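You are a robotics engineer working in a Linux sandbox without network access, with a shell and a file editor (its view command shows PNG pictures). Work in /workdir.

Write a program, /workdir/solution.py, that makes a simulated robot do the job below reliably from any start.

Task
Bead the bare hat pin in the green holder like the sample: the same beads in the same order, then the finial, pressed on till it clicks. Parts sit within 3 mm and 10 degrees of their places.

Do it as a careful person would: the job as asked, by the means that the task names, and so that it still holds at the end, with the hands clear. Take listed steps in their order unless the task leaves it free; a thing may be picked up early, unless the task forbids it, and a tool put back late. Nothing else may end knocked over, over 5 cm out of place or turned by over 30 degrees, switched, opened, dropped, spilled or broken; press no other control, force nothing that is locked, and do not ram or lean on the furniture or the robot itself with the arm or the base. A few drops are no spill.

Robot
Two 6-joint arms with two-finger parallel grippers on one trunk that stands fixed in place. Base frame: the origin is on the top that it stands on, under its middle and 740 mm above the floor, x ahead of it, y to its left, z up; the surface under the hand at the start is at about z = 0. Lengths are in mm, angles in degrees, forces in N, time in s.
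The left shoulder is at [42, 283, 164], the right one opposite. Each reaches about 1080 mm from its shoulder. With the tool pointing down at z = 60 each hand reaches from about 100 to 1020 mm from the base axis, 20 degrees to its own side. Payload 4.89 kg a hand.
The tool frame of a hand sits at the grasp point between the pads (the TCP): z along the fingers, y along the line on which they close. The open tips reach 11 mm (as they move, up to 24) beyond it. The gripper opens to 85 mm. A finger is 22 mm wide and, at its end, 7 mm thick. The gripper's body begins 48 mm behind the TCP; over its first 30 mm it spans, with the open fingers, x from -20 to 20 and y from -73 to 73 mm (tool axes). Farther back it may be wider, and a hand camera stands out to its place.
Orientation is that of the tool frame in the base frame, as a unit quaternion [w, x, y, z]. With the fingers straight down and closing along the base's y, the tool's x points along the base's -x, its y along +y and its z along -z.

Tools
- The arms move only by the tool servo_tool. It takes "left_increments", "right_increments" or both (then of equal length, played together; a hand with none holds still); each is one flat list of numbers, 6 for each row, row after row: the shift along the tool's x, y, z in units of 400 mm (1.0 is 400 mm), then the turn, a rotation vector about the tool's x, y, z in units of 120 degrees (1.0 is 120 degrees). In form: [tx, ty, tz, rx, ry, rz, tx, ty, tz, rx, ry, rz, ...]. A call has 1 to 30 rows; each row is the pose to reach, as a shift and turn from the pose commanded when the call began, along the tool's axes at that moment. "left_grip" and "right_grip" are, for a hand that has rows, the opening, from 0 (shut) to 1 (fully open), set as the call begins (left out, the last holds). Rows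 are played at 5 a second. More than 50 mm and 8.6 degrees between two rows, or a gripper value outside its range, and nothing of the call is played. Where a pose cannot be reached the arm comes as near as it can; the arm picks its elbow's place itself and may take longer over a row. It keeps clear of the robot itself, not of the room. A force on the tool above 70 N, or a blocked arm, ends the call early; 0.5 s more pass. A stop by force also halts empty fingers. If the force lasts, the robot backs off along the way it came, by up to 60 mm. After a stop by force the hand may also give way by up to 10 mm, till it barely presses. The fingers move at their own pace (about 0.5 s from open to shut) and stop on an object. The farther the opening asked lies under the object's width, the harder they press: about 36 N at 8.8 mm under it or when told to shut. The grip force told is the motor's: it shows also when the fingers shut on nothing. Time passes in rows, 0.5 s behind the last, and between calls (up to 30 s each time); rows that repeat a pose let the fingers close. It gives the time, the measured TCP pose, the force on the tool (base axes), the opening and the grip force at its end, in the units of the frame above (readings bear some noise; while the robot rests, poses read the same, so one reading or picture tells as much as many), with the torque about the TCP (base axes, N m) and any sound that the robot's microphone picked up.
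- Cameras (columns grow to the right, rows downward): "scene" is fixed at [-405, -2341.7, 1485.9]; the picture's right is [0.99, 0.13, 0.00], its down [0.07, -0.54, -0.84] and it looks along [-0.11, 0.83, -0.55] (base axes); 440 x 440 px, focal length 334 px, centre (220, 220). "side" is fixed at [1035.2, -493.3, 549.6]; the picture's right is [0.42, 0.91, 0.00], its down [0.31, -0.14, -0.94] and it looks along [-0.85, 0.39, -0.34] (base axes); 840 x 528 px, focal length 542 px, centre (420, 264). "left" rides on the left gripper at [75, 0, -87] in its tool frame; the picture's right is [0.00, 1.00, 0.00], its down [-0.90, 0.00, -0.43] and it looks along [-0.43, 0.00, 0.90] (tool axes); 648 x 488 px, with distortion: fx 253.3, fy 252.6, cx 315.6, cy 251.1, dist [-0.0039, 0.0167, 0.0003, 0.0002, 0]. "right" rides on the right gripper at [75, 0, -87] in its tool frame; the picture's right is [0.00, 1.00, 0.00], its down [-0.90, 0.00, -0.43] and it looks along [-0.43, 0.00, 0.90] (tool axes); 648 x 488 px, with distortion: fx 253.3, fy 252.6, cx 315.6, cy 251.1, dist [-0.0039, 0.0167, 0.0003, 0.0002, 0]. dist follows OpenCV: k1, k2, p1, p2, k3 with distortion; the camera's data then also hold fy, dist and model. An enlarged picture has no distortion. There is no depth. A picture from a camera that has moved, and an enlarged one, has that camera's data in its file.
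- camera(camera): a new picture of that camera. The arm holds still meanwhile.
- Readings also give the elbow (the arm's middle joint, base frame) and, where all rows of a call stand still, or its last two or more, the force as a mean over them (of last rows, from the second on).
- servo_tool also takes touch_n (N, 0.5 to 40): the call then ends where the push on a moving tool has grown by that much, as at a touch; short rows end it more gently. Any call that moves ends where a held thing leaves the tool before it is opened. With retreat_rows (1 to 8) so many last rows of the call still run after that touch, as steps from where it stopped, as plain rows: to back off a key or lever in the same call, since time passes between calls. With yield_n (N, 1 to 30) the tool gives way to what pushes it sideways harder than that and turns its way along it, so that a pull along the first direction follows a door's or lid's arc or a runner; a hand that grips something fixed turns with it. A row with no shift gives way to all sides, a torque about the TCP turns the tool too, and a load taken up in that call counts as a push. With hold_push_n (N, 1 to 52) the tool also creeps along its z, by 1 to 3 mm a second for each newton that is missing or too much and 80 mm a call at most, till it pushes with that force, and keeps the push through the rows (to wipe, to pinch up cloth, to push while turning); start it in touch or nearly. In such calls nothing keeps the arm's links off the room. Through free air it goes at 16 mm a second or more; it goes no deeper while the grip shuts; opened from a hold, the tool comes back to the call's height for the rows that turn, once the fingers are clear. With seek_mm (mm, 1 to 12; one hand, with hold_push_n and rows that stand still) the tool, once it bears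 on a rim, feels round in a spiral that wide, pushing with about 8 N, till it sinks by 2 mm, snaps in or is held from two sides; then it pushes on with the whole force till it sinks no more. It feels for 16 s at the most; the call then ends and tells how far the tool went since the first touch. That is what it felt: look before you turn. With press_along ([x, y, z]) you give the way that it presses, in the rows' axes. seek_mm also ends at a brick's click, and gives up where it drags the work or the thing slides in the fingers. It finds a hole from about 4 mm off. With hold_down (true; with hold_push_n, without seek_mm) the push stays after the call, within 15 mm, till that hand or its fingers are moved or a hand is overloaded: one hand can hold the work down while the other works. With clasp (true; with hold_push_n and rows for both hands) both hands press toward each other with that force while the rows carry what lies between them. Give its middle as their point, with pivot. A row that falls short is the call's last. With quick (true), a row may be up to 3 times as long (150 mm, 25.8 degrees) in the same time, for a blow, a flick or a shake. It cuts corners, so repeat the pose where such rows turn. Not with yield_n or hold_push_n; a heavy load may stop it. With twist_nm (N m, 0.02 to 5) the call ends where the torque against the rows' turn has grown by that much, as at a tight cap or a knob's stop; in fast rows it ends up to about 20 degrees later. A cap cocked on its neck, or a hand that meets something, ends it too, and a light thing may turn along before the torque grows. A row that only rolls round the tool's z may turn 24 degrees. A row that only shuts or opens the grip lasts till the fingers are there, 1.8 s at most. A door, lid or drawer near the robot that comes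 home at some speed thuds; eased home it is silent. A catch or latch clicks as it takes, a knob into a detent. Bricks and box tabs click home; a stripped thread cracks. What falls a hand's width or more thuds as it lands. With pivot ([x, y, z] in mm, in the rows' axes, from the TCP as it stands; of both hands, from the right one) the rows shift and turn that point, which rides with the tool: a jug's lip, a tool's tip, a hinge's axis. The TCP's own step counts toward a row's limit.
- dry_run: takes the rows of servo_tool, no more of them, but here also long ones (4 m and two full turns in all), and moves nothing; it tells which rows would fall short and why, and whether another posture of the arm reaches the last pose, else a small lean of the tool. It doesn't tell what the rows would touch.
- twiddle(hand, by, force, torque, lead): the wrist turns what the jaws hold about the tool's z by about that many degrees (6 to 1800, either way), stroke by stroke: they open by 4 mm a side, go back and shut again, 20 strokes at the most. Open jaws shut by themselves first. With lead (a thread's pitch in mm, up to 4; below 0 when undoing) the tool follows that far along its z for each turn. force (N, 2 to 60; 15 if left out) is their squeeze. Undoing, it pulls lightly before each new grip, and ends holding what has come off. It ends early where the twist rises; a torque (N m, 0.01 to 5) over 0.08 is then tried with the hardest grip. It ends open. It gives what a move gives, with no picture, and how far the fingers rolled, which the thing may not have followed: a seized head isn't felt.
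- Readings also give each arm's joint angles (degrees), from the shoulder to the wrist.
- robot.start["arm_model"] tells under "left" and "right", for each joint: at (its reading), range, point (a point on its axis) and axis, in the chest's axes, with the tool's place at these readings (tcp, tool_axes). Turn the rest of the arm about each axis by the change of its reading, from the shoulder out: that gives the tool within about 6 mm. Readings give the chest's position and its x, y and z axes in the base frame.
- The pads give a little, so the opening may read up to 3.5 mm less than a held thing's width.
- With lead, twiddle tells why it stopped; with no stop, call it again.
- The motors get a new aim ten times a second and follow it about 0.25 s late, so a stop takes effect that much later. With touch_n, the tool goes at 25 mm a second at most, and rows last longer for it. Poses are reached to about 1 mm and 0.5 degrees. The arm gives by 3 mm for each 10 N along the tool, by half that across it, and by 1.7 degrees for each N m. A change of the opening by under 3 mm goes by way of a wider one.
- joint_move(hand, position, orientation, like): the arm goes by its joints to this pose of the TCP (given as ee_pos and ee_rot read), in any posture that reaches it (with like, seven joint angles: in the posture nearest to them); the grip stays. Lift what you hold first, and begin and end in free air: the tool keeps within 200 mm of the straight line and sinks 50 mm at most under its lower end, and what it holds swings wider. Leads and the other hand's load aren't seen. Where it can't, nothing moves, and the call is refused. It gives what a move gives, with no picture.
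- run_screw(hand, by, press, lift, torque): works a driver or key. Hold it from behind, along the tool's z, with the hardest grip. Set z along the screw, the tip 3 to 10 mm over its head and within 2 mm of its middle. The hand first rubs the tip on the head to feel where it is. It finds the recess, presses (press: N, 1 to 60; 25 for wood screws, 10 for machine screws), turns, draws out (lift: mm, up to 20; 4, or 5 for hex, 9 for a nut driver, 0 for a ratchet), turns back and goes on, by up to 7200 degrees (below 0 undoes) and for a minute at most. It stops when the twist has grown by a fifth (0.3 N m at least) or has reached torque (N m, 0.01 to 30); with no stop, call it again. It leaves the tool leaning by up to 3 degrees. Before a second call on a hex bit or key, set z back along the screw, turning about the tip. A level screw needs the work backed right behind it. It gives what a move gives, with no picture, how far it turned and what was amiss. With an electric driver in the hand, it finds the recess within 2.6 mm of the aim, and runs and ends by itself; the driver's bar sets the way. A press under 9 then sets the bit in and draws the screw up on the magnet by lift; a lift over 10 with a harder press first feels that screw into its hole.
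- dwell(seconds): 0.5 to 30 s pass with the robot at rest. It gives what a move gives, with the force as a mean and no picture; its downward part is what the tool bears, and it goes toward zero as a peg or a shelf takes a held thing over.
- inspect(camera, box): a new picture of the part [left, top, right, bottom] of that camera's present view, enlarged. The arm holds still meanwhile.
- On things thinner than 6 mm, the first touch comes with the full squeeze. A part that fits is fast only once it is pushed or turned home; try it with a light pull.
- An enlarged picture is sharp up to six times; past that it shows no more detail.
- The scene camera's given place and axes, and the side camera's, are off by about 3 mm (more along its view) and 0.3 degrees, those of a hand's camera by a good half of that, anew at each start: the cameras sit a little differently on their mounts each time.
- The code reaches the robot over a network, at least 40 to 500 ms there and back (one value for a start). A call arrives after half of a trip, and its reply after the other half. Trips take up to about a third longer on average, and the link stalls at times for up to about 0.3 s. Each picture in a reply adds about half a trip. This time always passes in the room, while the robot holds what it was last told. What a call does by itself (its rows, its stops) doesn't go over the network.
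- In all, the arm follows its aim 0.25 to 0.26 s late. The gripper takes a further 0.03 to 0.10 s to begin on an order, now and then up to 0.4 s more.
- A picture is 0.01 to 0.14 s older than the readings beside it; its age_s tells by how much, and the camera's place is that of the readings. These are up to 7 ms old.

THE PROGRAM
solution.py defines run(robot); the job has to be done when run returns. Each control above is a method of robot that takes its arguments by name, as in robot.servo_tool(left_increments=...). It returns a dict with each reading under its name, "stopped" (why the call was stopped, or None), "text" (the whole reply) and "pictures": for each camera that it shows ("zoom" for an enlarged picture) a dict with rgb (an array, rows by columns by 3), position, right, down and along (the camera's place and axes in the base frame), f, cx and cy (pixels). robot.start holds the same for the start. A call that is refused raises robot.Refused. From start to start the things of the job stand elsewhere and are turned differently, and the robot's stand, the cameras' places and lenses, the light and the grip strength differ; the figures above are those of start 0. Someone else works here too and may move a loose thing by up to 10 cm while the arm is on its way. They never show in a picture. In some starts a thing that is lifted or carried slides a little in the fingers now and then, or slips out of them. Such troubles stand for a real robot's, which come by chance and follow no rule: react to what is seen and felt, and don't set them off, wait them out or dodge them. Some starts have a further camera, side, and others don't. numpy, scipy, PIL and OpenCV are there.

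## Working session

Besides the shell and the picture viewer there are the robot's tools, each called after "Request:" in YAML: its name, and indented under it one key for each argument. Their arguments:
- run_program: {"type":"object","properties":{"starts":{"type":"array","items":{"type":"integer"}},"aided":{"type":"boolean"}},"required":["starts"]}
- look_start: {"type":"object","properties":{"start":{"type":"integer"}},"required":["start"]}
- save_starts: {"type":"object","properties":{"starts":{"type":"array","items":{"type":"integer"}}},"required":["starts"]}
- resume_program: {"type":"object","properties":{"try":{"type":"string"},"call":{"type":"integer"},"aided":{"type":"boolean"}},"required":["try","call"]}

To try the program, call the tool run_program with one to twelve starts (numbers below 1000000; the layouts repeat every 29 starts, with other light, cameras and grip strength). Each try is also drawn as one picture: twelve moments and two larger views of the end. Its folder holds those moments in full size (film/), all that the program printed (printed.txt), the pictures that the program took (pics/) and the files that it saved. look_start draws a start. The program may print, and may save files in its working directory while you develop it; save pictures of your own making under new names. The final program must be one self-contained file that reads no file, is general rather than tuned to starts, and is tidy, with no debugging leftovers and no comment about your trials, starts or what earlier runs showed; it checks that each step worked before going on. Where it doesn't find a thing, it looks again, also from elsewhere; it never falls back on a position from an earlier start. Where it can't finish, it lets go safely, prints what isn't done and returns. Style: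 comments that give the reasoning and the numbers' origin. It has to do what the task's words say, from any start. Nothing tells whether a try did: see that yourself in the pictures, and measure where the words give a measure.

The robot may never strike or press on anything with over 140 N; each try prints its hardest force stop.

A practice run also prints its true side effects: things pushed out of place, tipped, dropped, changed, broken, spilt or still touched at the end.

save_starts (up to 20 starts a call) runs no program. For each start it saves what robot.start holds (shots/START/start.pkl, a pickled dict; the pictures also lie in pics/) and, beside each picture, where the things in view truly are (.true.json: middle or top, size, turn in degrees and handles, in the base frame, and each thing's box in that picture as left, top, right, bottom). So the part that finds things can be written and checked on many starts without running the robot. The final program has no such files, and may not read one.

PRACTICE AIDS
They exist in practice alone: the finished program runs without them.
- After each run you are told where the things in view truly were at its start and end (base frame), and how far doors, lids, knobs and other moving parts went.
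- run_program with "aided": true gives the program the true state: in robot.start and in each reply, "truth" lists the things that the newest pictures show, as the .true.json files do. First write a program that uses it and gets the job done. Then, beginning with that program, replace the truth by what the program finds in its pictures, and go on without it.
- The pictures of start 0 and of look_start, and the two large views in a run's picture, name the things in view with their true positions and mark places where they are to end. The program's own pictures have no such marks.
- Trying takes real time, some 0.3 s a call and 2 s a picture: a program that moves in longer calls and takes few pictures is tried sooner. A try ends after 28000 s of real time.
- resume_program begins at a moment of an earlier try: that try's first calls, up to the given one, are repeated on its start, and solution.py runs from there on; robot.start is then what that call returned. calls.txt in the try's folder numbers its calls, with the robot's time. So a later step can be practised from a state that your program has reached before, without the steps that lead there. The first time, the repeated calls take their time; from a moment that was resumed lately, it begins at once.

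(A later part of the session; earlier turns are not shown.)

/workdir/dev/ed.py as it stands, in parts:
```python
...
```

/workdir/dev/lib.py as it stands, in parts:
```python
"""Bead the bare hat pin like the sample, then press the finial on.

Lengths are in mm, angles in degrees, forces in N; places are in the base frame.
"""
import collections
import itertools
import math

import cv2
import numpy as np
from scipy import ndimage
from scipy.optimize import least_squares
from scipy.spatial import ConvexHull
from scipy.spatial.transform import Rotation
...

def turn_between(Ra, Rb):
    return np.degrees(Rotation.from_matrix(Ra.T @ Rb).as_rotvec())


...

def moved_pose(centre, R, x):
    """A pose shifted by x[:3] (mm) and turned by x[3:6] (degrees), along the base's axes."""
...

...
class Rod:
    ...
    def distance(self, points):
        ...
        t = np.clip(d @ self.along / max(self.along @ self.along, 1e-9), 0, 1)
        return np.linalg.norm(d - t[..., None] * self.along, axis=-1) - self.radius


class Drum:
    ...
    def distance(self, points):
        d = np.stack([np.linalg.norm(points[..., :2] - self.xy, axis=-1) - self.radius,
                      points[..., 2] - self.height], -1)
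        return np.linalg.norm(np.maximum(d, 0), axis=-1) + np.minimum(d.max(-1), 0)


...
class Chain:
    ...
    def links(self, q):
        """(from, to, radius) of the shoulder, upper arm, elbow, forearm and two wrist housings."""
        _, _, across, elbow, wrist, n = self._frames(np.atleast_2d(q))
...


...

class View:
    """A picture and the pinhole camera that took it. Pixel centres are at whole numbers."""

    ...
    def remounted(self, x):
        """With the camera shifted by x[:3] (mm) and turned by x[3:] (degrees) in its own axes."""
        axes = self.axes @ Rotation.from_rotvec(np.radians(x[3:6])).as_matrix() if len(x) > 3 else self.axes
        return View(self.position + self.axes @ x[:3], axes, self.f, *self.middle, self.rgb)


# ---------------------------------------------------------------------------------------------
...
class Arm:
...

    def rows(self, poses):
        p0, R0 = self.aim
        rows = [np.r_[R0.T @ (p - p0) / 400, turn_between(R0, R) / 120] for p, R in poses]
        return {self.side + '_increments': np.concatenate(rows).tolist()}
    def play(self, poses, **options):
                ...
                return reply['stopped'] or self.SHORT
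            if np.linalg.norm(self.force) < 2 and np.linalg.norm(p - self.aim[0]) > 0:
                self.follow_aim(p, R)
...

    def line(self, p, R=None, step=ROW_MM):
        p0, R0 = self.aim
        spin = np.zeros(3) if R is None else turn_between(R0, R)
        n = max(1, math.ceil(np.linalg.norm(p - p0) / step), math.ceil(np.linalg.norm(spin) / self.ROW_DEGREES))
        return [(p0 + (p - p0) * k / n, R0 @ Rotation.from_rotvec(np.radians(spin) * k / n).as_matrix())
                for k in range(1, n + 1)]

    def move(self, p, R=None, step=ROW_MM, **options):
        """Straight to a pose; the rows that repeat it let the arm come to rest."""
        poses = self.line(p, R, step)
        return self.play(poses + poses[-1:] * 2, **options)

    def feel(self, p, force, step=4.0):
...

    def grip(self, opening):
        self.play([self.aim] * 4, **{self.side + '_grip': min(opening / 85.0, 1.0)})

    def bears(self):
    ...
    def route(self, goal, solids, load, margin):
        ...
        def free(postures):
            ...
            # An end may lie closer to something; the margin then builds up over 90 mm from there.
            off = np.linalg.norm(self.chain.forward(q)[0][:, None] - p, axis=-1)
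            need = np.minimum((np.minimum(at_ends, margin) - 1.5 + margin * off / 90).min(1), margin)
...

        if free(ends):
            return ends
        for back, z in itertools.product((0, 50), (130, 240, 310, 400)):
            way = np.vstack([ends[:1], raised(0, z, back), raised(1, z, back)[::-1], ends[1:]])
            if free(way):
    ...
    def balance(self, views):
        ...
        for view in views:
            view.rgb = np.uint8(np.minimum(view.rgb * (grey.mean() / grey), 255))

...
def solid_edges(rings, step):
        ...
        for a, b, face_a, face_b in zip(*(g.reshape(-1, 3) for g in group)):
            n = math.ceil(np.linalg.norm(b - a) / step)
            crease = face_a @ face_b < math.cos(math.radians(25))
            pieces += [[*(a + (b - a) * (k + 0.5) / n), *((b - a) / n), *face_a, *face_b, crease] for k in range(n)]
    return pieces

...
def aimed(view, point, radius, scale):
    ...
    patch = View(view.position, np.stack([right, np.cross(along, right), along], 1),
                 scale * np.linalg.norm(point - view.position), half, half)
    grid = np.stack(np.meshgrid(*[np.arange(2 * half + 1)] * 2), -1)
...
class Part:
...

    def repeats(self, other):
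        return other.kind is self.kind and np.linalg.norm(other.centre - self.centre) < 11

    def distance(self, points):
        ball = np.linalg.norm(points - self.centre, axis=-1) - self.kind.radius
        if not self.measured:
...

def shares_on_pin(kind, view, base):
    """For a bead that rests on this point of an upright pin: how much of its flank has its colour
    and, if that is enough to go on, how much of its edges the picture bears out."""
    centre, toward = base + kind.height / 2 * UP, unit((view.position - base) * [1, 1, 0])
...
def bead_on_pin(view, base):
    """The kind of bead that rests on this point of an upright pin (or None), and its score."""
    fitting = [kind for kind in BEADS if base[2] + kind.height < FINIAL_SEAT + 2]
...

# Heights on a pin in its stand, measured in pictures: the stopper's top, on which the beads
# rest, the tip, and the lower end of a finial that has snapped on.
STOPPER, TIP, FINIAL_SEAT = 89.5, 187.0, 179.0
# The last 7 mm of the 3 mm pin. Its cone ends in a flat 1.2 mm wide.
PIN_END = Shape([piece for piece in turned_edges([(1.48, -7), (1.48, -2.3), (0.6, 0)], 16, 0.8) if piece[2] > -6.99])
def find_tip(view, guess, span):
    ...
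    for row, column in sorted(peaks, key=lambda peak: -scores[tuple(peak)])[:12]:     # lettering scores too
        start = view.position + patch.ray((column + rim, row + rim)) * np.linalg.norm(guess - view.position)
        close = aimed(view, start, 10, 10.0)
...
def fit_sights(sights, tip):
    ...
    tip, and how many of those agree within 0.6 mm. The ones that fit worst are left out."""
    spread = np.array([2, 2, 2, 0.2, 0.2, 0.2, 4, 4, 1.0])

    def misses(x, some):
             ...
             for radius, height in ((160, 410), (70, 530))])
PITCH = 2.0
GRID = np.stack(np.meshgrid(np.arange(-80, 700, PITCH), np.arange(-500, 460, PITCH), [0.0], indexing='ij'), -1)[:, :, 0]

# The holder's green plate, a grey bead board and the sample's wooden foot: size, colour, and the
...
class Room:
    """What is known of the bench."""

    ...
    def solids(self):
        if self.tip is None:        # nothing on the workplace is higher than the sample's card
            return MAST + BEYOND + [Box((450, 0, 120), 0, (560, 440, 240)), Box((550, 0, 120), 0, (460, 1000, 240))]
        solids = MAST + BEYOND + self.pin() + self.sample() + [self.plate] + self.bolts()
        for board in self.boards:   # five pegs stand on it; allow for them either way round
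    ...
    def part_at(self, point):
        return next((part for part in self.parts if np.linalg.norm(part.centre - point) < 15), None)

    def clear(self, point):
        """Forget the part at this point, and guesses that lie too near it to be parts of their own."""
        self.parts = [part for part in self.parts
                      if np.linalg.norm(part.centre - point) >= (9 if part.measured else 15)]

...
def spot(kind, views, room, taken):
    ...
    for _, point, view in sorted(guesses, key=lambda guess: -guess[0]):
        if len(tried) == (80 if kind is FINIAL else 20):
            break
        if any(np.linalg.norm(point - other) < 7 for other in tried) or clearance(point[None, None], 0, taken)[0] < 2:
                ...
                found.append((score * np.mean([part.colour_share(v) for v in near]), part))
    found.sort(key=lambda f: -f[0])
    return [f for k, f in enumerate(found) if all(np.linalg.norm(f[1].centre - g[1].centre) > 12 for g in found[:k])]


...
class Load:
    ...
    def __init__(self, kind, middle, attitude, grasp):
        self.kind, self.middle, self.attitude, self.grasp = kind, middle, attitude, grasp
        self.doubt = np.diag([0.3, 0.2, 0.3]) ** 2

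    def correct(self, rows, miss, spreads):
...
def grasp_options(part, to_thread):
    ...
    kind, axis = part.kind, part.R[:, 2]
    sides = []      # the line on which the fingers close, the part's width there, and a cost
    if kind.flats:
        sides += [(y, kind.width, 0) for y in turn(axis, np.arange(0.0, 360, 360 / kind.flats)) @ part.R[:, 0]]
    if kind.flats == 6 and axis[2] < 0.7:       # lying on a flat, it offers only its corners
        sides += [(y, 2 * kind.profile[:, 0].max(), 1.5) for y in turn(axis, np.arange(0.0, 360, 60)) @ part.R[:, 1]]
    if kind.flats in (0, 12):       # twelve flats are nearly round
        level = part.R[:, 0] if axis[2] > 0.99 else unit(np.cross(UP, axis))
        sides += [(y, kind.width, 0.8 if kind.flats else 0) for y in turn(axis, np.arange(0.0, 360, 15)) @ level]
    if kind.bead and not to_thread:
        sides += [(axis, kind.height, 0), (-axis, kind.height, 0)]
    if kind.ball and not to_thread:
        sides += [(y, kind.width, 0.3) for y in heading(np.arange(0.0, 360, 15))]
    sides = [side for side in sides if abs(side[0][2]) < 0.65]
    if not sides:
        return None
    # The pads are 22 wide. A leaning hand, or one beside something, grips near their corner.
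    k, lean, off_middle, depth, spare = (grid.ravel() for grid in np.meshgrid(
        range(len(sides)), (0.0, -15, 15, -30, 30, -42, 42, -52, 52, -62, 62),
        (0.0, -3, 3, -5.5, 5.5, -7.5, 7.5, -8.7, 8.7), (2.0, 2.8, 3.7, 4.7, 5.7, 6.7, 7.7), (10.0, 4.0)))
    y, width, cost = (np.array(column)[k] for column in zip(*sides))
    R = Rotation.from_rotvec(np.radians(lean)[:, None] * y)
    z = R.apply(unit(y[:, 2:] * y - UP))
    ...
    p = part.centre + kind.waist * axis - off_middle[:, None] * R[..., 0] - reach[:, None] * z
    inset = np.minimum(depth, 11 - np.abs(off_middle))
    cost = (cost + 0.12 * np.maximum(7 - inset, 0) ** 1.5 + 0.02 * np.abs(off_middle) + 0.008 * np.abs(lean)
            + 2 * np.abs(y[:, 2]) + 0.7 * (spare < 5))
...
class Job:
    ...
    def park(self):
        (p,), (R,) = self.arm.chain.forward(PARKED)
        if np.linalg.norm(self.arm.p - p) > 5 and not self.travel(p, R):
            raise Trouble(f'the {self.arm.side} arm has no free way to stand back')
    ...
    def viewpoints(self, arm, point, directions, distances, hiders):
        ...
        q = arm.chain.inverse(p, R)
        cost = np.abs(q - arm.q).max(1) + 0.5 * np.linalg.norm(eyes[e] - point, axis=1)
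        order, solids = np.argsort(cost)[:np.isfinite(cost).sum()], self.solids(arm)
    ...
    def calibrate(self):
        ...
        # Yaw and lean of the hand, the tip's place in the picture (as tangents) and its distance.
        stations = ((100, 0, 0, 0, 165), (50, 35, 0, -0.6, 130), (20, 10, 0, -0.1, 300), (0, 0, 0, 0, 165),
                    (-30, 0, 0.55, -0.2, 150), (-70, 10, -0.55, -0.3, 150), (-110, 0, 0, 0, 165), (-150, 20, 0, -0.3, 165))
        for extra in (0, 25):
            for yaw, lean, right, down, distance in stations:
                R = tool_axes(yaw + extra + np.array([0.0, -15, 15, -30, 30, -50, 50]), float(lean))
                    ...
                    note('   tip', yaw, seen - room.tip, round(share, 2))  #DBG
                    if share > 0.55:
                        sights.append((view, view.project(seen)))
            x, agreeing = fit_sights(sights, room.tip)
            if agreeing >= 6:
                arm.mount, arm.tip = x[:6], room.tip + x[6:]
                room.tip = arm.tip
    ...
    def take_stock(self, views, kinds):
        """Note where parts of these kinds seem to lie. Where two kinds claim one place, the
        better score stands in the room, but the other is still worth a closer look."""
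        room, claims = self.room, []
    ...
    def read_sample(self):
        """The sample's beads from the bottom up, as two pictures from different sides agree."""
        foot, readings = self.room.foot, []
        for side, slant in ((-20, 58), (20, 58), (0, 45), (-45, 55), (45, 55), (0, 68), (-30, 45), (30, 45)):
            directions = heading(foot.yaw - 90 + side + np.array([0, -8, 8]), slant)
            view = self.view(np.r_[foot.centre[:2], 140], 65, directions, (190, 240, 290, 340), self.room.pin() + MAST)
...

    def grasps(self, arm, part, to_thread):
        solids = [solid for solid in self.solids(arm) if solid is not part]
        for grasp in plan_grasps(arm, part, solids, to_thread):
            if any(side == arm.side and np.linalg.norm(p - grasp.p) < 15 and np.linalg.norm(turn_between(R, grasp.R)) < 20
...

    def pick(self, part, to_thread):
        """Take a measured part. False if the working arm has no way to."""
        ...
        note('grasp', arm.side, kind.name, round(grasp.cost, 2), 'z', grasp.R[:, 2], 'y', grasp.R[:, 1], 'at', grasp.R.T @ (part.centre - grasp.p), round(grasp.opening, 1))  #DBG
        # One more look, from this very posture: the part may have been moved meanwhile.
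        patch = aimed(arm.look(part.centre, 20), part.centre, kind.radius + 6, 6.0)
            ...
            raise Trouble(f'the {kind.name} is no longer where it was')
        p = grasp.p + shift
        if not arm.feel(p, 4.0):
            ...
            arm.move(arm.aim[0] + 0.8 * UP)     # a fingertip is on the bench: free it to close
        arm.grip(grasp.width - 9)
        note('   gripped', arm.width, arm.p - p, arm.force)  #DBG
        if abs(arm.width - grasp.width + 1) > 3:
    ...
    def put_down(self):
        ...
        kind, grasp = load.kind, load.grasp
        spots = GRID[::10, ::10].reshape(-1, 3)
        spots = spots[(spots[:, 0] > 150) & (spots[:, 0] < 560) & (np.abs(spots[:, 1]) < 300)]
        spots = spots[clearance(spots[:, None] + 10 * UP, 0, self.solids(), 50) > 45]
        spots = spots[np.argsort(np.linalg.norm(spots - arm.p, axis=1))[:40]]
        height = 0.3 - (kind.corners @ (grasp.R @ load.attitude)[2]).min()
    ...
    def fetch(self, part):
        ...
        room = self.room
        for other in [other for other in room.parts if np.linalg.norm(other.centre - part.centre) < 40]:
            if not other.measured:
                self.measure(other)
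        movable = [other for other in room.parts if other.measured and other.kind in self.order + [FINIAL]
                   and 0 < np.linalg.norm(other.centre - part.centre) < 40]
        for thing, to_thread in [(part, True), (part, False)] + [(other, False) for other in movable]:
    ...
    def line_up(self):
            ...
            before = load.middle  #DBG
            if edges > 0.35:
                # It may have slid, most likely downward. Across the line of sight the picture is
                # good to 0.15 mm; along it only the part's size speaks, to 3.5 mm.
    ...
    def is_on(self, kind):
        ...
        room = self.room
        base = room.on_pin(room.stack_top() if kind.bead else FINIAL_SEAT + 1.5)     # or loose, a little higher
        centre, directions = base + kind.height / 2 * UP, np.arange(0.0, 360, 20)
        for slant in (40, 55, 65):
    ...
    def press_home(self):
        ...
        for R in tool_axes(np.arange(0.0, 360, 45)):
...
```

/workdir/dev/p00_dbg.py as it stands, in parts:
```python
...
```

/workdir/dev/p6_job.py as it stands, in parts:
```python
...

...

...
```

```bash
cd /workdir/dev; python3 - <<'E'
from ed import *
between('p6_job.py','    def add(self, kind):','    def do(self):','''    def add(self, kind):
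        """One part onto the pin, with new tries after a mishap."""
        near, trouble = None, 'it kept getting away'
        for _ in range(10):
            carried = False
            try:
                if self.holding():
                    self.put_down()
                part = self.find(kind, near)
                near = part.centre
                carried = self.fetch(part)
                if carried:
                    self.thread()
            except Missing:
                raise
            except Trouble as error:
                trouble = error
                note('TROUBLE', error)  #DBG
            if self.holding():
                continue
            self.load = None
            if carried:
                near = self.arm.p       # where it left the fingers, by design or not
                if self.is_on(kind):
                    self.room.stack.append(kind)
                    if kind is FINIAL and not self.arm.clicked:
                        self.press_home()
                    return
        raise Trouble(f'the {kind.name} is not on the pin after ten tries ({trouble})')

''')
E
cd ..; cat build.sh; ./build.sh final; wc solution.py; for n in 100 110 120; do awk -v n=$n 'length>n' solution.py | wc -l; done; python3 -m pyflakes solution.py 2>&1 | head; python3 -m pycodestyle --version; python3 -m black --version; awk 'length>110 {print FNR": "$0}' solution.py
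```

```text
#!/bin/sh
# dev build (with notes): solution.py ; "final" strips the #DBG lines
cd /workdir
(cat dev/p[0-9]_*.py; echo 'def note(*a):'; echo '    if VERBOSE: print(*a)'; echo 'def keep(*a): pass'; echo 'VERBOSE=False') > dev/lib.py
if [ "$1" = final ]; then cat dev/p[0-9]_*.py | grep -v '#DBG' > solution.py
else cat dev/p00_dbg.py dev/p[0-9]_*.py > solution.py; fi
 1818 13088 97754 solution.py
132
47
7
python3.13: No module named pyflakes
315:         step, self.doubt = weigh_in(doubt, np.eye(6), np.r_[self.p - p, R @ turn_between(R, self.R)], self.SCATTER)
349:             least = np.minimum(least, (np.linalg.norm(d - t[..., None] * along, axis=-1) - far_radii).min(1) - radius)
369:             if reply['stopped'] or np.linalg.norm(self.p - p) > 12 or np.linalg.norm(turn_between(R, self.R)) > 3:
381:         n = max(1, math.ceil(np.linalg.norm(p - p0) / step), math.ceil(np.linalg.norm(spin) / self.ROW_DEGREES))
481:         return View(p + R @ CAMERA_AT, R @ CAMERA_AXES, *(self.lens[k] for k in ('f', 'cx', 'cy'))).remounted(self.mount)
490:         view = View(np.array(picture['position']), axes, picture['f'], picture['cx'] - 0.5, picture['cy'] - 0.5,
508:         half = size / 2 * np.clip(2 * radius * camera.scale(point) / size[1], 1 / 6, 0.98)   # sharp up to 6 times
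545:     for group in ((rings, ahead, bands[:-1], bands[1:]), (rings[:-1], rings[1:], faces, np.roll(faces, 1, 1))):
549:             pieces += [[*(a + (b - a) * (k + 0.5) / n), *((b - a) / n), *face_a, *face_b, crease] for k in range(n)]
694:         column, row = np.round(patch.project(guess + offsets) - patch.middle + shifts.shape[-1] // 2).astype(int).T
734:         self.corners = np.vstack([a * heading((np.arange(sides) + 0.5) * 360 / sides) + b * UP for a, b in profile])
815:             scores = scores + shift_sums(shifts, pixels, normals, lengths * (1 + kind.shape.rim[k]))[row, column]
834:         x = refine(lambda x: [(kind.shape, *moved_pose(start.centre, start.R, x), patch) for patch in seen_by(x)],
909:         share = try_poses(kind, base + kind.height / 2 * UP, [np.eye(3)], [view], 4.0)[0].edge_shares(view, 0.6)[0]
917: PIN_END = Shape([piece for piece in turned_edges([(1.48, -7), (1.48, -2.3), (0.6, 0)], 16, 0.8) if piece[2] > -6.99])
928:     scores = np.float32(shift_sums(shifts, pixels, normals, lengths / lengths.sum()) + glint[rim:-rim, rim:-rim])
957:         best, sights = min((fit(sights[:k] + sights[k + 1:]) for k in range(len(sights))), key=lambda f: f[0].cost)
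976: GRID = np.stack(np.meshgrid(np.arange(-80, 700, PITCH), np.arange(-500, 460, PITCH), [0.0], indexing='ij'), -1)[:, :, 0]
990:     x = refine(lambda x: [(shape, slab.centre + [x[0], x[1], 0], turn(UP, slab.yaw + x[2]), view) for view in near],
1003:         edges, inside, seen = edges + edge_maps(flat) ** 2 * here, inside + tinted(flat, colour) * here, seen + here
1011:         layers = [(edges[normal_bin(axes[::-1, k])], (np.abs(beyond[..., k]) <= PITCH / 2) & (beyond[..., 1 - k] < 0))
1027:     shapes = [Shape(box_edges(np.array(size), np.array(at), 4.0)) for size, at in ((FOOT[0], (0, 0, 0)), CARD)]
1076:             return MAST + BEYOND + [Box((450, 0, 120), 0, (560, 440, 240)), Box((550, 0, 120), 0, (460, 1000, 240))]
1111:             scores = scores + shift_sums(shifts, pixels, normals, lengths / lengths.sum())[row, column] / len(views)
1136:         if any(np.linalg.norm(point - other) < 7 for other in tried) or clearance(point[None, None], 0, taken)[0] < 2:
1147:     return [f for k, f in enumerate(found) if all(np.linalg.norm(f[1].centre - g[1].centre) > 12 for g in found[:k])]
1183:         sides += [(y, kind.width, 0) for y in turn(axis, np.arange(0.0, 360, 360 / kind.flats)) @ part.R[:, 0]]
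1185:         sides += [(y, 2 * kind.profile[:, 0].max(), 1.5) for y in turn(axis, np.arange(0.0, 360, 60)) @ part.R[:, 1]]
1188:         sides += [(y, kind.width, 0.8 if kind.flats else 0) for y in turn(axis, np.arange(0.0, 360, 15)) @ level]
1212:         corner = kind.waist - off_middle * (R[..., 0] @ axis) - 11 * np.abs(R[..., 0] @ axis) + depth * (z @ axis)
1219:         cost = np.where((over > -46) & (over < 96), cost + 0.005 * np.abs(over - 10) + 0.02 * np.maximum(-over, 0), np.inf)
1273:             plans.append((0.03 * (lowest - seat) + 0.1 * max(25 - room_above, 0) + 0.004 * np.abs(q - arm.q).max()
1282:     steps = sorted(itertools.product((10, 16, 22, 28, 35), (0, -8, 8, -16, 16, -24, 24)), key=lambda s: s[0] + abs(s[1]))
1349:         e, r = np.nonzero((np.abs(d[..., 0]) < 0.45 * d[..., 2]) & (d[..., 1] > -0.6 * d[..., 2]) & (d[..., 1] < 0))
1361:         for p, R in itertools.islice(self.viewpoints(self.arm, point, directions, distances, hiders), 0, 12, 3):
1420:                     (-30, 0, 0.55, -0.2, 150), (-70, 10, -0.55, -0.3, 150), (-110, 0, 0, 0, 165), (-150, 20, 0, -0.3, 165))
1425:                 free = (arm.pose_gaps(p, R, arm.width, self.solids()) > 18) & in_sight(p + R @ CAMERA_AT, room.tip, room.sample())
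1449:             outbid = any(other.kind.bead and np.linalg.norm(part.centre - other.centre) < 11 for _, other in claims[:k])
1460:             view = self.view(np.r_[foot.centre[:2], 140], 65, directions, (190, 240, 290, 340), self.room.pin() + MAST)
1490:             apart = np.min([angle(fresh, view.position - guess) for view in views] + [np.full(len(fresh), 90)], 0)
1507:         if abs(part.R[2, 2] if kind.bead else max(part.R[2, 2], 0)) > 0.99:     # under 8 degrees: it stands on its end
1545:             leads = [lead for lead in self.leads if lead.kind is kind and lead.score > (0.1 if round_ > 1 else 0.25)
1564:             if any(side == arm.side and np.linalg.norm(p - grasp.p) < 15 and np.linalg.norm(turn_between(R, grasp.R)) < 20
1600:         shift = np.r_[refine(lambda x: [(kind.shape, part.centre + [*x, 0], part.R, patch)], (2, 2), (2, 1.4, 1, 0.6, 0.4)), 0]
1687:             part, edges = in_fingers(Part(kind, arm.p + arm.R @ load.middle, arm.R @ load.attitude), arm.R[:, 1], view)
1698:                 return tip - R @ load.middle + kind.height / 2 * (R @ load.hole()), R, TIP + kind.height / 2 - lowest
1745:         base = room.on_pin(room.stack_top() if kind.bead else FINIAL_SEAT + 1.5)     # or loose, a little higher
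python3.13: No module named pycodestyle
python3.13: No module named black
```

```bash
cd /workdir/dev; cp lib.py /tmp/lib_before.py; cat > /tmp/e.py <<'E'
import sys; sys.path.insert(0,'/workdir/dev')
from ed import *
# ---------------- head
between('p0_head.py','"""Bead the bare','import collections','''"""Bead the bare hat pin like the sample, then press the finial on.

All is found with the hand cameras, by fitting the edges of known shapes to their pictures.
1. Look over the bench for the holder, the sample, the boards and the loose parts.
2. Look at the pin's tip from all sides, to learn where it is and how the camera sits.
3. Read the sample's beads, from the bottom up.
4. For each of them and for the finial: measure it from close by, grip it across its hole, see
   it and the tip in one picture, lower it by feel, let go, and look whether it sits on the pin.
   A part that has been moved or has slipped out is looked for anew.

Lengths are in mm, angles in degrees, forces in N; places are in the base frame.
"""
''')
sub('p0_head.py','''def turn_between(Ra, Rb):
''','''def turn_between(Ra, Rb):
    """The rotation vector from Ra to Rb, in the axes of Ra."""
''')
sub('p0_head.py','''def moved_pose(centre, R, x):''','''def apart(a, b):
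    return np.linalg.norm(a - b, axis=-1)


def moved_pose(centre, R, x):''')
# ---------------- arm
f='p1_arm.py'
sub(f,'''        step, self.doubt = weigh_in(doubt, np.eye(6), np.r_[self.p - p, R @ turn_between(R, self.R)], self.SCATTER)
''','''        miss = np.r_[self.p - p, R @ turn_between(R, self.R)]
        step, self.doubt = weigh_in(doubt, np.eye(6), miss, self.SCATTER)
''')
sub(f,'''            least = np.minimum(least, (np.linalg.norm(d - t[..., None] * along, axis=-1) - far_radii).min(1) - radius)
''','''            least = np.minimum(least, (apart(d, t[..., None] * along) - far_radii).min(1) - radius)
''')
sub(f,'''        return np.linalg.norm(d - t[..., None] * self.along, axis=-1) - self.radius''','''        return apart(d, t[..., None] * self.along) - self.radius''')
sub(f,'''        d = np.stack([np.linalg.norm(points[..., :2] - self.xy, axis=-1) - self.radius,
                      points[..., 2] - self.height], -1)''','''        d = np.stack([apart(points[..., :2], self.xy) - self.radius, points[..., 2] - self.height], -1)''')
sub(f,'''            if reply['stopped'] or np.linalg.norm(self.p - p) > 12 or np.linalg.norm(turn_between(R, self.R)) > 3:
''','''            # A pose is reached to 1 mm and 0.5 degrees, and a push of 20 N costs another 6 mm.
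            if reply['stopped'] or apart(self.p, p) > 12 or np.linalg.norm(turn_between(R, self.R)) > 3:
''')
sub(f,'''np.linalg.norm(self.force) < 2 and np.linalg.norm(p - self.aim[0]) > 0:''','''np.linalg.norm(self.force) < 2 and apart(p, self.aim[0]) > 0:''')
sub(f,'''        n = max(1, math.ceil(np.linalg.norm(p - p0) / step), math.ceil(np.linalg.norm(spin) / self.ROW_DEGREES))
''','''        n = math.ceil(max(1, apart(p, p0) / step, np.linalg.norm(spin) / self.ROW_DEGREES))
''')
sub(f,'''    def line(self, p, R=None, step=ROW_MM):
        p0, R0 = self.aim
        spin = np.zeros(3) if R is None else turn_between(R0, R)
        n = math.ceil(max(1, apart(p, p0) / step, np.linalg.norm(spin) / self.ROW_DEGREES))
        return [(p0 + (p - p0) * k / n, R0 @ Rotation.from_rotvec(np.radians(spin) * k / n).as_matrix())
                for k in range(1, n + 1)]

    def move(self, p, R=None, step=ROW_MM, **options):
        """Straight to a pose; the rows that repeat it let the arm come to rest."""
        poses = self.line(p, R, step)
        return self.play(poses + poses[-1:] * 2, **options)
''','''    def move(self, p, step=ROW_MM, **options):
        """Straight to a place, without turning; the rows that repeat it let the arm come to rest."""
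        p0, R = self.aim
        places = np.linspace(p0, p, max(1, math.ceil(apart(p, p0) / step)) + 1)[1:]
        return self.play([(place, R) for place in [*places, p, p]], **options)
''')
sub(f,'''            off = np.linalg.norm(self.chain.forward(q)[0][:, None] - p, axis=-1)''','''            off = apart(self.chain.forward(q)[0][:, None], p)''')
sub(f,'''        return View(p + R @ CAMERA_AT, R @ CAMERA_AXES, *(self.lens[k] for k in ('f', 'cx', 'cy'))).remounted(self.mount)
''','''        lens = (self.lens[k] for k in ('f', 'cx', 'cy'))
        return View(p + R @ CAMERA_AT, R @ CAMERA_AXES, *lens).remounted(self.mount)
''')
sub(f,'''        view = View(np.array(picture['position']), axes, picture['f'], picture['cx'] - 0.5, picture['cy'] - 0.5,
                    np.uint8(np.minimum(picture['rgb'] * self.gain, 255)))
''','''        lens = picture['f'], picture['cx'] - 0.5, picture['cy'] - 0.5       # it counts from the corner
        view = View(np.array(picture['position']), axes, *lens, scaled(picture['rgb'], self.gain))
''')
sub(f,'''            view.rgb = np.uint8(np.minimum(view.rgb * (grey.mean() / grey), 255))''','''            view.rgb = scaled(view.rgb, grey.mean() / grey)''')
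sub(f,'''class View:
''','''def scaled(rgb, gain):
    return np.uint8(np.minimum(rgb * gain, 255))


class View:
''')
sub(f,'''        half = size / 2 * np.clip(2 * radius * camera.scale(point) / size[1], 1 / 6, 0.98)   # sharp up to 6 times
''','''        share = np.clip(2 * radius * camera.scale(point) / size[1], 1 / 6, 0.98)    # sharp up to 6 times
        half = size / 2 * share
''')
sub(f,'''    def rows(self, poses):
''','''    def rows(self, poses):
        """The argument of servo_tool for these poses; its units are 400 mm and 120 degrees."""
''')
sub(f,'''    def grip(self, opening):
''','''    def grip(self, opening):
        """Four rows at rest, 0.8 s, give the fingers time to get there."""
''')
sub(f,'''        axes = self.axes @ Rotation.from_rotvec(np.radians(x[3:6])).as_matrix() if len(x) > 3 else self.axes
        return View(self.position + self.axes @ x[:3], axes, self.f, *self.middle, self.rgb)''','''        axes = self.axes
        if len(x) > 3:
            axes = axes @ Rotation.from_rotvec(np.radians(x[3:6])).as_matrix()
        return View(self.position + self.axes @ x[:3], axes, self.f, *self.middle, self.rgb)''')
sub(f,'''        if free(ends):
            return ends
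''','''        if free(ends):
            return ends
        # Heights that clear the holder's post, the pin, the sample's card, and all by a wide way.
''')
sub(f,'''        """(from, to, radius) of the shoulder, upper arm, elbow, forearm and two wrist housings."""''',
'''        """(from, to, radius) of the shoulder, upper arm, elbow, forearm and two wrist housings,
        as they measure in pictures of the arm."""''')
# ---------------- vision
f='p2_vision.py'
sub(f,'''    for group in ((rings, ahead, bands[:-1], bands[1:]), (rings[:-1], rings[1:], faces, np.roll(faces, 1, 1))):
''','''    around = rings, ahead, bands[:-1], bands[1:]
    upward = rings[:-1], rings[1:], faces, np.roll(faces, 1, 1)
    for group in (around, upward):
''')
sub(f,'''            n = math.ceil(np.linalg.norm(b - a) / step)
            crease = face_a @ face_b < math.cos(math.radians(25))
            pieces += [[*(a + (b - a) * (k + 0.5) / n), *((b - a) / n), *face_a, *face_b, crease] for k in range(n)]
''','''            n = math.ceil(apart(a, b) / step)
            crease = face_a @ face_b < math.cos(math.radians(25))      # a gentler one hardly shows
            pieces += [[*(a + (b - a) * (k + 0.5) / n), *((b - a) / n), *face_a, *face_b, crease]
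                       for k in range(n)]
''')
sub(f,'''        column, row = np.round(patch.project(guess + offsets) - patch.middle + shifts.shape[-1] // 2).astype(int).T
''','''        moved = patch.project(guess + offsets) - patch.middle
        column, row = np.round(moved + shifts.shape[-1] // 2).astype(int).T
''')
sub(f,'''scale * np.linalg.norm(point - view.position), half, half)''','''scale * apart(point, view.position), half, half)''')
# ---------------- parts
f='p3_parts.py'
sub(f,'''        self.corners = np.vstack([a * heading((np.arange(sides) + 0.5) * 360 / sides) + b * UP for a, b in profile])
''','''        ring = heading((np.arange(sides) + 0.5) * 360 / sides)
        self.corners = np.vstack([a * ring + b * UP for a, b in profile])
''')
sub(f,'''np.linalg.norm(other.centre - self.centre) < 11''','''apart(other.centre, self.centre) < 11''')
sub(f,'''    def repeats(self, other):
''','''    def repeats(self, other):
        """Whether both stand for one thing; two parts lie 16 mm apart at the least."""
''')
sub(f,'''np.linalg.norm(points - self.centre, axis=-1) - self.kind.radius''','''apart(points, self.centre) - self.kind.radius''')
sub(f,'''            scores = scores + shift_sums(shifts, pixels, normals, lengths * (1 + kind.shape.rim[k]))[row, column]
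''','''            weights = lengths * (1 + kind.shape.rim[k])      # the hole tells most about the attitude
            scores = scores + shift_sums(shifts, pixels, normals, weights)[row, column]
''')
sub(f,'''        x = refine(lambda x: [(kind.shape, *moved_pose(start.centre, start.R, x), patch) for patch in seen_by(x)],
                   [2, 2, 2, 10, 10, 10] + [0.3, 0.3] * len(views), (1.3, 1.0, 0.7, 0.5, 0.35))
''','''        def scene(x):
            return [(kind.shape, *moved_pose(start.centre, start.R, x), patch) for patch in seen_by(x)]

        x = refine(scene, [2, 2, 2, 10, 10, 10] + [0.3, 0.3] * len(views), (1.3, 1.0, 0.7, 0.5, 0.35))
''')
sub(f,'''        share = try_poses(kind, base + kind.height / 2 * UP, [np.eye(3)], [view], 4.0)[0].edge_shares(view, 0.6)[0]
''','''        best = try_poses(kind, base + kind.height / 2 * UP, [np.eye(3)], [view], 4.0)[0]
        share = best.edge_shares(view, 0.6)[0]
''')
sub(f,'''PIN_END = Shape([piece for piece in turned_edges([(1.48, -7), (1.48, -2.3), (0.6, 0)], 16, 0.8) if piece[2] > -6.99])''',
'''PIN_END = Shape([piece for piece in turned_edges([(1.48, -7), (1.48, -2.3), (0.6, 0)], 16, 0.8)
                 if piece[2] > -6.99])''')
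sub(f,'''    scores = np.float32(shift_sums(shifts, pixels, normals, lengths / lengths.sum()) + glint[rim:-rim, rim:-rim])
''','''    outline = shift_sums(shifts, pixels, normals, lengths / lengths.sum())
    scores = np.float32(outline + glint[rim:-rim, rim:-rim])
''')
sub(f,'''* np.linalg.norm(guess - view.position)''','''* apart(guess, view.position)''')
sub(f,'''        best, sights = min((fit(sights[:k] + sights[k + 1:]) for k in range(len(sights))), key=lambda f: f[0].cost)
''','''        without_one = (fit(sights[:k] + sights[k + 1:]) for k in range(len(sights)))
        best, sights = min(without_one, key=lambda fitted: fitted[0].cost)
''')
sub(f,'''    spread = np.array([2, 2, 2, 0.2, 0.2, 0.2, 4, 4, 1.0])
''','''    spread = np.array([2, 2, 2, 0.2, 0.2, 0.2, 4, 4, 1.0])      # the first six from the robot's data
''')
sub(f,'''    """The kind of bead that rests on this point of an upright pin (or None), and its score."""''',
'''    """The kind of bead that rests on this point of an upright pin, and its score; None where no
    kind gets a third of the score of a bead in good light."""''')
# move the pin's heights ahead of their use
s=open('/workdir/dev/p3_parts.py').read()
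blk='''# Heights on a pin in its stand, measured in pictures: the stopper's top, on which the beads
# rest, the tip, and the lower end of a finial that has snapped on.
STOPPER, TIP, FINIAL_SEAT = 89.5, 187.0, 179.0
'''
assert blk in s
s=s.replace(blk,'').replace('def shares_on_pin(', blk+'\n\ndef shares_on_pin(',1)
open('/workdir/dev/p3_parts.py','w').write(s)
# ---------------- room
f='p4_room.py'
sub(f,'''PITCH = 2.0
GRID = np.stack(np.meshgrid(np.arange(-80, 700, PITCH), np.arange(-500, 460, PITCH), [0.0], indexing='ij'), -1)[:, :, 0]
''','''# Till the workplace has been seen, it counts as filled to the height of the sample's card.
UNSEEN = [Box((450, 0, 120), 0, (560, 440, 240)), Box((550, 0, 120), 0, (460, 1000, 240))]
PITCH = 2.0     # of a grid of places on the bench
GRID = np.stack(np.mgrid[-80:700:PITCH, -500:460:PITCH, 0:1], -1)[:, :, 0]
''')
sub(f,'''    x = refine(lambda x: [(shape, slab.centre + [x[0], x[1], 0], turn(UP, slab.yaw + x[2]), view) for view in near],
               (4, 4, 3), (6, 4, 3, 2)) if near else np.zeros(3)
''','''
    def scene(x):
        return [(shape, slab.centre + [x[0], x[1], 0], turn(UP, slab.yaw + x[2]), view) for view in near]

    x = refine(scene, (4, 4, 3), (6, 4, 3, 2)) if near else np.zeros(3)
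''')
sub(f,'''        edges, inside, seen = edges + edge_maps(flat) ** 2 * here, inside + tinted(flat, colour) * here, seen + here
''','''        edges = edges + edge_maps(flat) ** 2 * here
        inside, seen = inside + tinted(flat, colour) * here, seen + here
''')
sub(f,'''        layers = [(edges[normal_bin(axes[::-1, k])], (np.abs(beyond[..., k]) <= PITCH / 2) & (beyond[..., 1 - k] < 0))
                  for k in (0, 1)] + [(inside, beyond.max(-1) < 0)]
''','''        rims = (np.abs(beyond) <= PITCH / 2) & (beyond[..., ::-1] < 0)
        layers = [(edges[normal_bin(axes[::-1, k])], rims[..., k]) for k in (0, 1)]
        layers.append((inside, beyond.max(-1) < 0))
''')
sub(f,'''    shapes = [Shape(box_edges(np.array(size), np.array(at), 4.0)) for size, at in ((FOOT[0], (0, 0, 0)), CARD)]
''','''    boxes = (FOOT[0], (0, 0, 0)), CARD
    shapes = [Shape(box_edges(np.array(size), np.array(at), 4.0)) for size, at in boxes]
''')
sub(f,'''        if self.tip is None:        # nothing on the workplace is higher than the sample's card
            return MAST + BEYOND + [Box((450, 0, 120), 0, (560, 440, 240)), Box((550, 0, 120), 0, (460, 1000, 240))]
''','''        if self.tip is None:
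            return MAST + BEYOND + UNSEEN
''')
sub(f,'''    """What is known of the bench."""''','''    """What is known of the bench. The sizes of its things were measured in pictures."""''')
sub(f,'''np.linalg.norm(part.centre - point) < 15''','''apart(part.centre, point) < 15''')
sub(f,'''        self.parts = [part for part in self.parts
                      if np.linalg.norm(part.centre - point) >= (9 if part.measured else 15)]''','''        self.parts = [part for part in self.parts if apart(part.centre, point) >= (9 if part.measured else 15)]''')
sub(f,'''            scores = scores + shift_sums(shifts, pixels, normals, lengths / lengths.sum())[row, column] / len(views)
''','''            weights = lengths / lengths.sum() / len(views)
            scores = scores + shift_sums(shifts, pixels, normals, weights)[row, column]
''')
sub(f,'''        if len(tried) == (80 if kind is FINIAL else 20):
''','''        if len(tried) == (80 if kind is FINIAL else 20):        # no colour narrows down the finial's places
''')
sub(f,'''        if any(np.linalg.norm(point - other) < 7 for other in tried) or clearance(point[None, None], 0, taken)[0] < 2:
''','''        if any(apart(point, other) < 7 for other in tried) or clearance(point[None, None], 0, taken)[0] < 2:
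''')
sub(f,'''    found.sort(key=lambda f: -f[0])
    return [f for k, f in enumerate(found) if all(np.linalg.norm(f[1].centre - g[1].centre) > 12 for g in found[:k])]
''','''    found.sort(key=lambda claim: -claim[0])
    return [(score, part) for k, (score, part) in enumerate(found)
            if all(apart(part.centre, better.centre) > 12 for _, better in found[:k])]
''')
# ---------------- grasp
f='p5_grasp.py'
between(f,'    sides = []      # the line','    if not sides:','''    sides = []

    def offer(lines, width, cost=0.0):
        """Lines on which the fingers may close; one steeper than 40 degrees has a finger in the bench."""
        sides.extend((y, width, cost) for y in lines if abs(y[2]) < 0.65)

    def around(first, count):
        return turn(axis, np.arange(count) * 360 / count) @ first

    if kind.flats:
        offer(around(part.R[:, 0], kind.flats), kind.width)
    if kind.flats == 6 and axis[2] < 0.7:       # lying on a flat, it has only its corners free
        offer(around(part.R[:, 1], 6), 2 * kind.profile[:, 0].max(), 1.5)
    if kind.flats in (0, 12):       # twelve flats are nearly round
        level = part.R[:, 0] if axis[2] > 0.99 else unit(np.cross(UP, axis))
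        offer(around(level, 24), kind.width, 0.8 if kind.flats else 0.0)
    if kind.bead and not to_thread:
        offer([axis, -axis], kind.height)
    if kind.ball and not to_thread:
        offer(heading(np.arange(0.0, 360, 15)), kind.width, 0.3)
''')
sub(f,"if kind.flats == 6 and axis[2] < 0.7:","if kind.flats == 6 and abs(axis[2]) < 0.7:")
sub(f,'''    inset = np.minimum(depth, 11 - np.abs(off_middle))
''','''    # Best is a part 7 mm inside the pads' edges, a level, upright hand, and 5 mm to spare a side.
    inset = np.minimum(depth, 11 - np.abs(off_middle))
''')
sub(f,'''        corner = kind.waist - off_middle * (R[..., 0] @ axis) - 11 * np.abs(R[..., 0] @ axis) + depth * (z @ axis)
''','''        rise = R[..., 0] @ axis
        corner = kind.waist - off_middle * rise - 11 * np.abs(rise) + depth * (z @ axis)
''')
sub(f,'''        cost = np.where((over > -46) & (over < 96), cost + 0.005 * np.abs(over - 10) + 0.02 * np.maximum(-over, 0), np.inf)
''','''        cost = cost + 0.005 * np.abs(over - 10) + 0.02 * np.maximum(-over, 0)
        cost[(over <= -46) | (over >= 96)] = np.inf
''')
sub(f,'''            plans.append((0.03 * (lowest - seat) + 0.1 * max(25 - room_above, 0) + 0.004 * np.abs(q - arm.q).max()
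                          + 0.01 * max(abs(q[5]) - 130, 0), R, lowest))
''','''            # Against it count a bead's fall, want of room, a long way, and a wrist near its stop.
            cost = (0.03 * (lowest - seat) + 0.1 * max(25 - room_above, 0)
                    + 0.004 * np.abs(q - arm.q).max() + 0.01 * max(abs(q[5]) - 130, 0))
            plans.append((cost, R, lowest))
''')
sub(f,'''    steps = sorted(itertools.product((10, 16, 22, 28, 35), (0, -8, 8, -16, 16, -24, 24)), key=lambda s: s[0] + abs(s[1]))
    for up, aside in steps:
''','''    steps = itertools.product((10, 16, 22, 28, 35), (0, -8, 8, -16, 16, -24, 24))
    for up, aside in sorted(steps, key=lambda step: step[0] + abs(step[1])):
''')
sub(f,'''        self.doubt = np.diag([0.3, 0.2, 0.3]) ** 2
''','''        self.doubt = np.diag([0.3, 0.2, 0.3]) ** 2      # as good as the last look before the grip
''')
# ---------------- job
f='p6_job.py'
sub(f,'''if np.linalg.norm(self.arm.p - p) > 5 and''','''if apart(self.arm.p, p) > 5 and''')
sub(f,'''        e, r = np.nonzero((np.abs(d[..., 0]) < 0.45 * d[..., 2]) & (d[..., 1] > -0.6 * d[..., 2]) & (d[..., 1] < 0))
''','''        right, down, along = np.moveaxis(d, -1, 0)
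        e, r = np.nonzero((np.abs(right) < 0.45 * along) & (down > -0.6 * along) & (down < 0))
''')
sub(f,'''0.5 * np.linalg.norm(eyes[e] - point, axis=1)''','''0.5 * apart(eyes[e], point)''')
sub(f,'''        for p, R in itertools.islice(self.viewpoints(self.arm, point, directions, distances, hiders), 0, 12, 3):
''','''        poses = self.viewpoints(self.arm, point, directions, distances, hiders)
        for p, R in itertools.islice(poses, 0, 12, 3):      # poses next in rank are much alike
''')
sub(f,'''        stations = ((100, 0, 0, 0, 165), (50, 35, 0, -0.6, 130), (20, 10, 0, -0.1, 300), (0, 0, 0, 0, 165),
                    (-30, 0, 0.55, -0.2, 150), (-70, 10, -0.55, -0.3, 150), (-110, 0, 0, 0, 165), (-150, 20, 0, -0.3, 165))
''','''        stations = ((100, 0, 0, 0, 165), (50, 35, 0, -0.6, 130), (20, 10, 0, -0.1, 300),
                    (0, 0, 0, 0, 165), (-30, 0, 0.55, -0.2, 150), (-70, 10, -0.55, -0.3, 150),
                    (-110, 0, 0, 0, 165), (-150, 20, 0, -0.3, 165))
''')
sub(f,'''                free = (arm.pose_gaps(p, R, arm.width, self.solids()) > 18) & in_sight(p + R @ CAMERA_AT, room.tip, room.sample())
''','''                free = arm.pose_gaps(p, R, arm.width, self.solids()) > 18
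                free &= in_sight(p + R @ CAMERA_AT, room.tip, room.sample())
''')
sub(f,'''                    if share > 0.55:
''','''                    if share > 0.55:        # seen clearly, the tip shows 0.9 of its edges
''')
sub(f,'''            if agreeing >= 6:
''','''            if agreeing >= 6:       # twelve figures for nine unknowns
''')
sub(f,'''            outbid = any(other.kind.bead and np.linalg.norm(part.centre - other.centre) < 11 for _, other in claims[:k])
''','''            outbid = any(other.kind.bead and apart(part.centre, other.centre) < 11 for _, other in claims[:k])
''')
sub(f,'''        better score stands in the room, but the other is still worth a closer look."""''','''        better score stands in the room, but the other is still worth a closer look. A part in
        plain view scores 0.5 to 0.8; knots, shadows and corners mostly stay under 0.35."""''')
sub(f,'''            view = self.view(np.r_[foot.centre[:2], 140], 65, directions, (190, 240, 290, 340), self.room.pin() + MAST)
''','''            view = self.view(middle, 65, directions, (190, 240, 290, 340), self.room.pin() + MAST)
''')
sub(f,'''        foot, readings = self.room.foot, []
''','''        foot, readings = self.room.foot, []
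        middle = np.r_[foot.centre[:2], (STOPPER + TIP) / 2]
''')
sub(f,'''            apart = np.min([angle(fresh, view.position - guess) for view in views] + [np.full(len(fresh), 90)], 0)
            view = next(filter(None, (self.view(guess, 28, fresh[apart > least], (180, 230, 290, 360))
                                      for least in (55, 35, 18) if (apart > least).any())), None)
''','''            off = np.min([angle(fresh, old.position - guess) for old in views] + [np.full(len(fresh), 90)], 0)
            view = next(filter(None, (self.view(guess, 28, fresh[off > least], (180, 230, 290, 360))
                                      for least in (55, 35, 18) if (off > least).any())), None)
''')
sub(f,'''        if abs(part.R[2, 2] if kind.bead else max(part.R[2, 2], 0)) > 0.99:     # under 8 degrees: it stands on its end
''','''        if (abs(part.R[2, 2]) if kind.bead else part.R[2, 2]) > 0.99:   # under 8 degrees: it stands on end
''')
sub(f,'''            leads = [lead for lead in self.leads if lead.kind is kind and lead.score > (0.1 if round_ > 1 else 0.25)
''','''            least = 0.1 if round_ > 1 else 0.25
            leads = [lead for lead in self.leads if lead.kind is kind and lead.score > least
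''')
sub(f,'''    def grasps(self, arm, part, to_thread):
''','''    def grasps(self, arm, part, to_thread):
        """An arm's grasps of a part, best first, but for those much like one that has failed."""
''')
sub(f,'''            if any(side == arm.side and np.linalg.norm(p - grasp.p) < 15 and np.linalg.norm(turn_between(R, grasp.R)) < 20
                   for side, p, R in self.failed):
''','''            if any(apart(p, grasp.p) < 15 and np.linalg.norm(turn_between(R, grasp.R)) < 20
                   for side, p, R in self.failed if side == arm.side):
''')
between(f,'        # One more look, from this very posture','        p = grasp.p + shift','''        seen = self.confirm(part)
        shift = seen.centre - part.centre
''')
sub(f,'''    def pick(self, part, to_thread):''','''    def confirm(self, part):
        """One more look, from the very posture of the grasp: the part may have been moved meanwhile."""
        kind = part.kind
        patch = aimed(self.arm.look(part.centre, 20), part.centre, kind.radius + 6, 6.0)
        shift = refine(lambda x: [(kind.shape, part.centre + [*x, 0], part.R, patch)],
                       (2, 2), (2, 1.4, 1, 0.6, 0.4))
        seen = Part(kind, part.centre + [*shift, 0], part.R, measured=True)
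        note('   confirm', shift, np.round(seen.edge_shares(patch, 0.35)[:2], 2), round(seen.colour_share(patch), 2))  #DBG
        if seen.edge_shares(patch, 0.35)[0] < 0.42 or seen.colour_share(patch) < 0.25:     # as in measure
            self.room.clear(part.centre)
            raise Trouble(f'the {kind.name} is no longer where it was')
        return seen

    def pick(self, part, to_thread):''')
sub(f,'''        shift = seen.centre - part.centre
        p = grasp.p + shift
        if not arm.feel(p, 4.0):
            if np.linalg.norm(arm.p - p) > 2.0:''','''        p = grasp.p + seen.centre - part.centre
        if not arm.feel(p, 4.0):        # 4 N is well above the force's noise, and harms nothing
            if apart(arm.p, p) > 2.0:''')
sub(f,'''        arm.grip(grasp.width - 9)
''','''        arm.grip(grasp.width - 9)       # the full squeeze comes at 8.8 mm under a thing's width
''')
sub(f,'''np.argsort(np.linalg.norm(spots - arm.p, axis=1))[:40]''','''np.argsort(apart(spots, arm.p))[:40]''')
sub(f,'''        spots = GRID[::10, ::10].reshape(-1, 3)
''','''        spots = GRID[::10, ::10].reshape(-1, 3)     # 20 mm apart, where both arms reach with ease
''')
sub(f,'''        for other in [other for other in room.parts if np.linalg.norm(other.centre - part.centre) < 40]:
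''','''        for other in [other for other in room.parts if apart(other.centre, part.centre) < 40]:
''')
sub(f,'''and 0 < np.linalg.norm(other.centre - part.centre) < 40]''','''and 0 < apart(other.centre, part.centre) < 40]''')
sub(f,'''            part, edges = in_fingers(Part(kind, arm.p + arm.R @ load.middle, arm.R @ load.attitude), arm.R[:, 1], view)
''','''            expected = Part(kind, arm.p + arm.R @ load.middle, arm.R @ load.attitude)
            part, edges = in_fingers(expected, arm.R[:, 1], view)
''')
sub(f,'''            if edges > 0.35:
''','''            if edges > 0.35:        # the fingers hide some, so that it shows 0.5 to 0.85
''')
sub(f,'''                return tip - R @ load.middle + kind.height / 2 * (R @ load.hole()), R, TIP + kind.height / 2 - lowest
''','''                mouth = load.middle - kind.height / 2 * load.hole()
                return tip - R @ mouth, R, TIP + kind.height / 2 - lowest
''')
sub(f,'''        base = room.on_pin(room.stack_top() if kind.bead else FINIAL_SEAT + 1.5)     # or loose, a little higher
''','''        # A finial that has not snapped on sits 3 mm higher; look for it halfway between.
        base = room.on_pin(room.stack_top() if kind.bead else FINIAL_SEAT + 1.5)
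''')
sub(f,'''            p = point + fingertip(0) * UP + 3.5 * R[:, 1]
''','''            p = point + fingertip(0) * UP + 3.5 * R[:, 1]       # a finger is 7 mm thick
''')
E
python3 /tmp/e.py && cd .. && ./build.sh final && awk 'length>110 {print FNR": "$0}' solution.py; awk 'length>105' solution.py | wc -l; grep -n '\.move(\|\.line(' solution.py
```

```text
1137:         self.parts = [part for part in self.parts if apart(part.centre, point) >= (9 if part.measured else 15)]
49
409:        stopped = self.move(p, step=step, touch_n=force)
1650:        self.arm.move(back, step=10)
1679:                arm.move(back, step=10)
1681:            arm.move(arm.aim[0] + 0.8 * UP)     # a fingertip is on the bench: free it to close
1696:        arm.move(back + LIFT * UP, step=15)
1812:        if self.arm.move(np.r_[self.arm.aim[0][:2], z], step=12):
```

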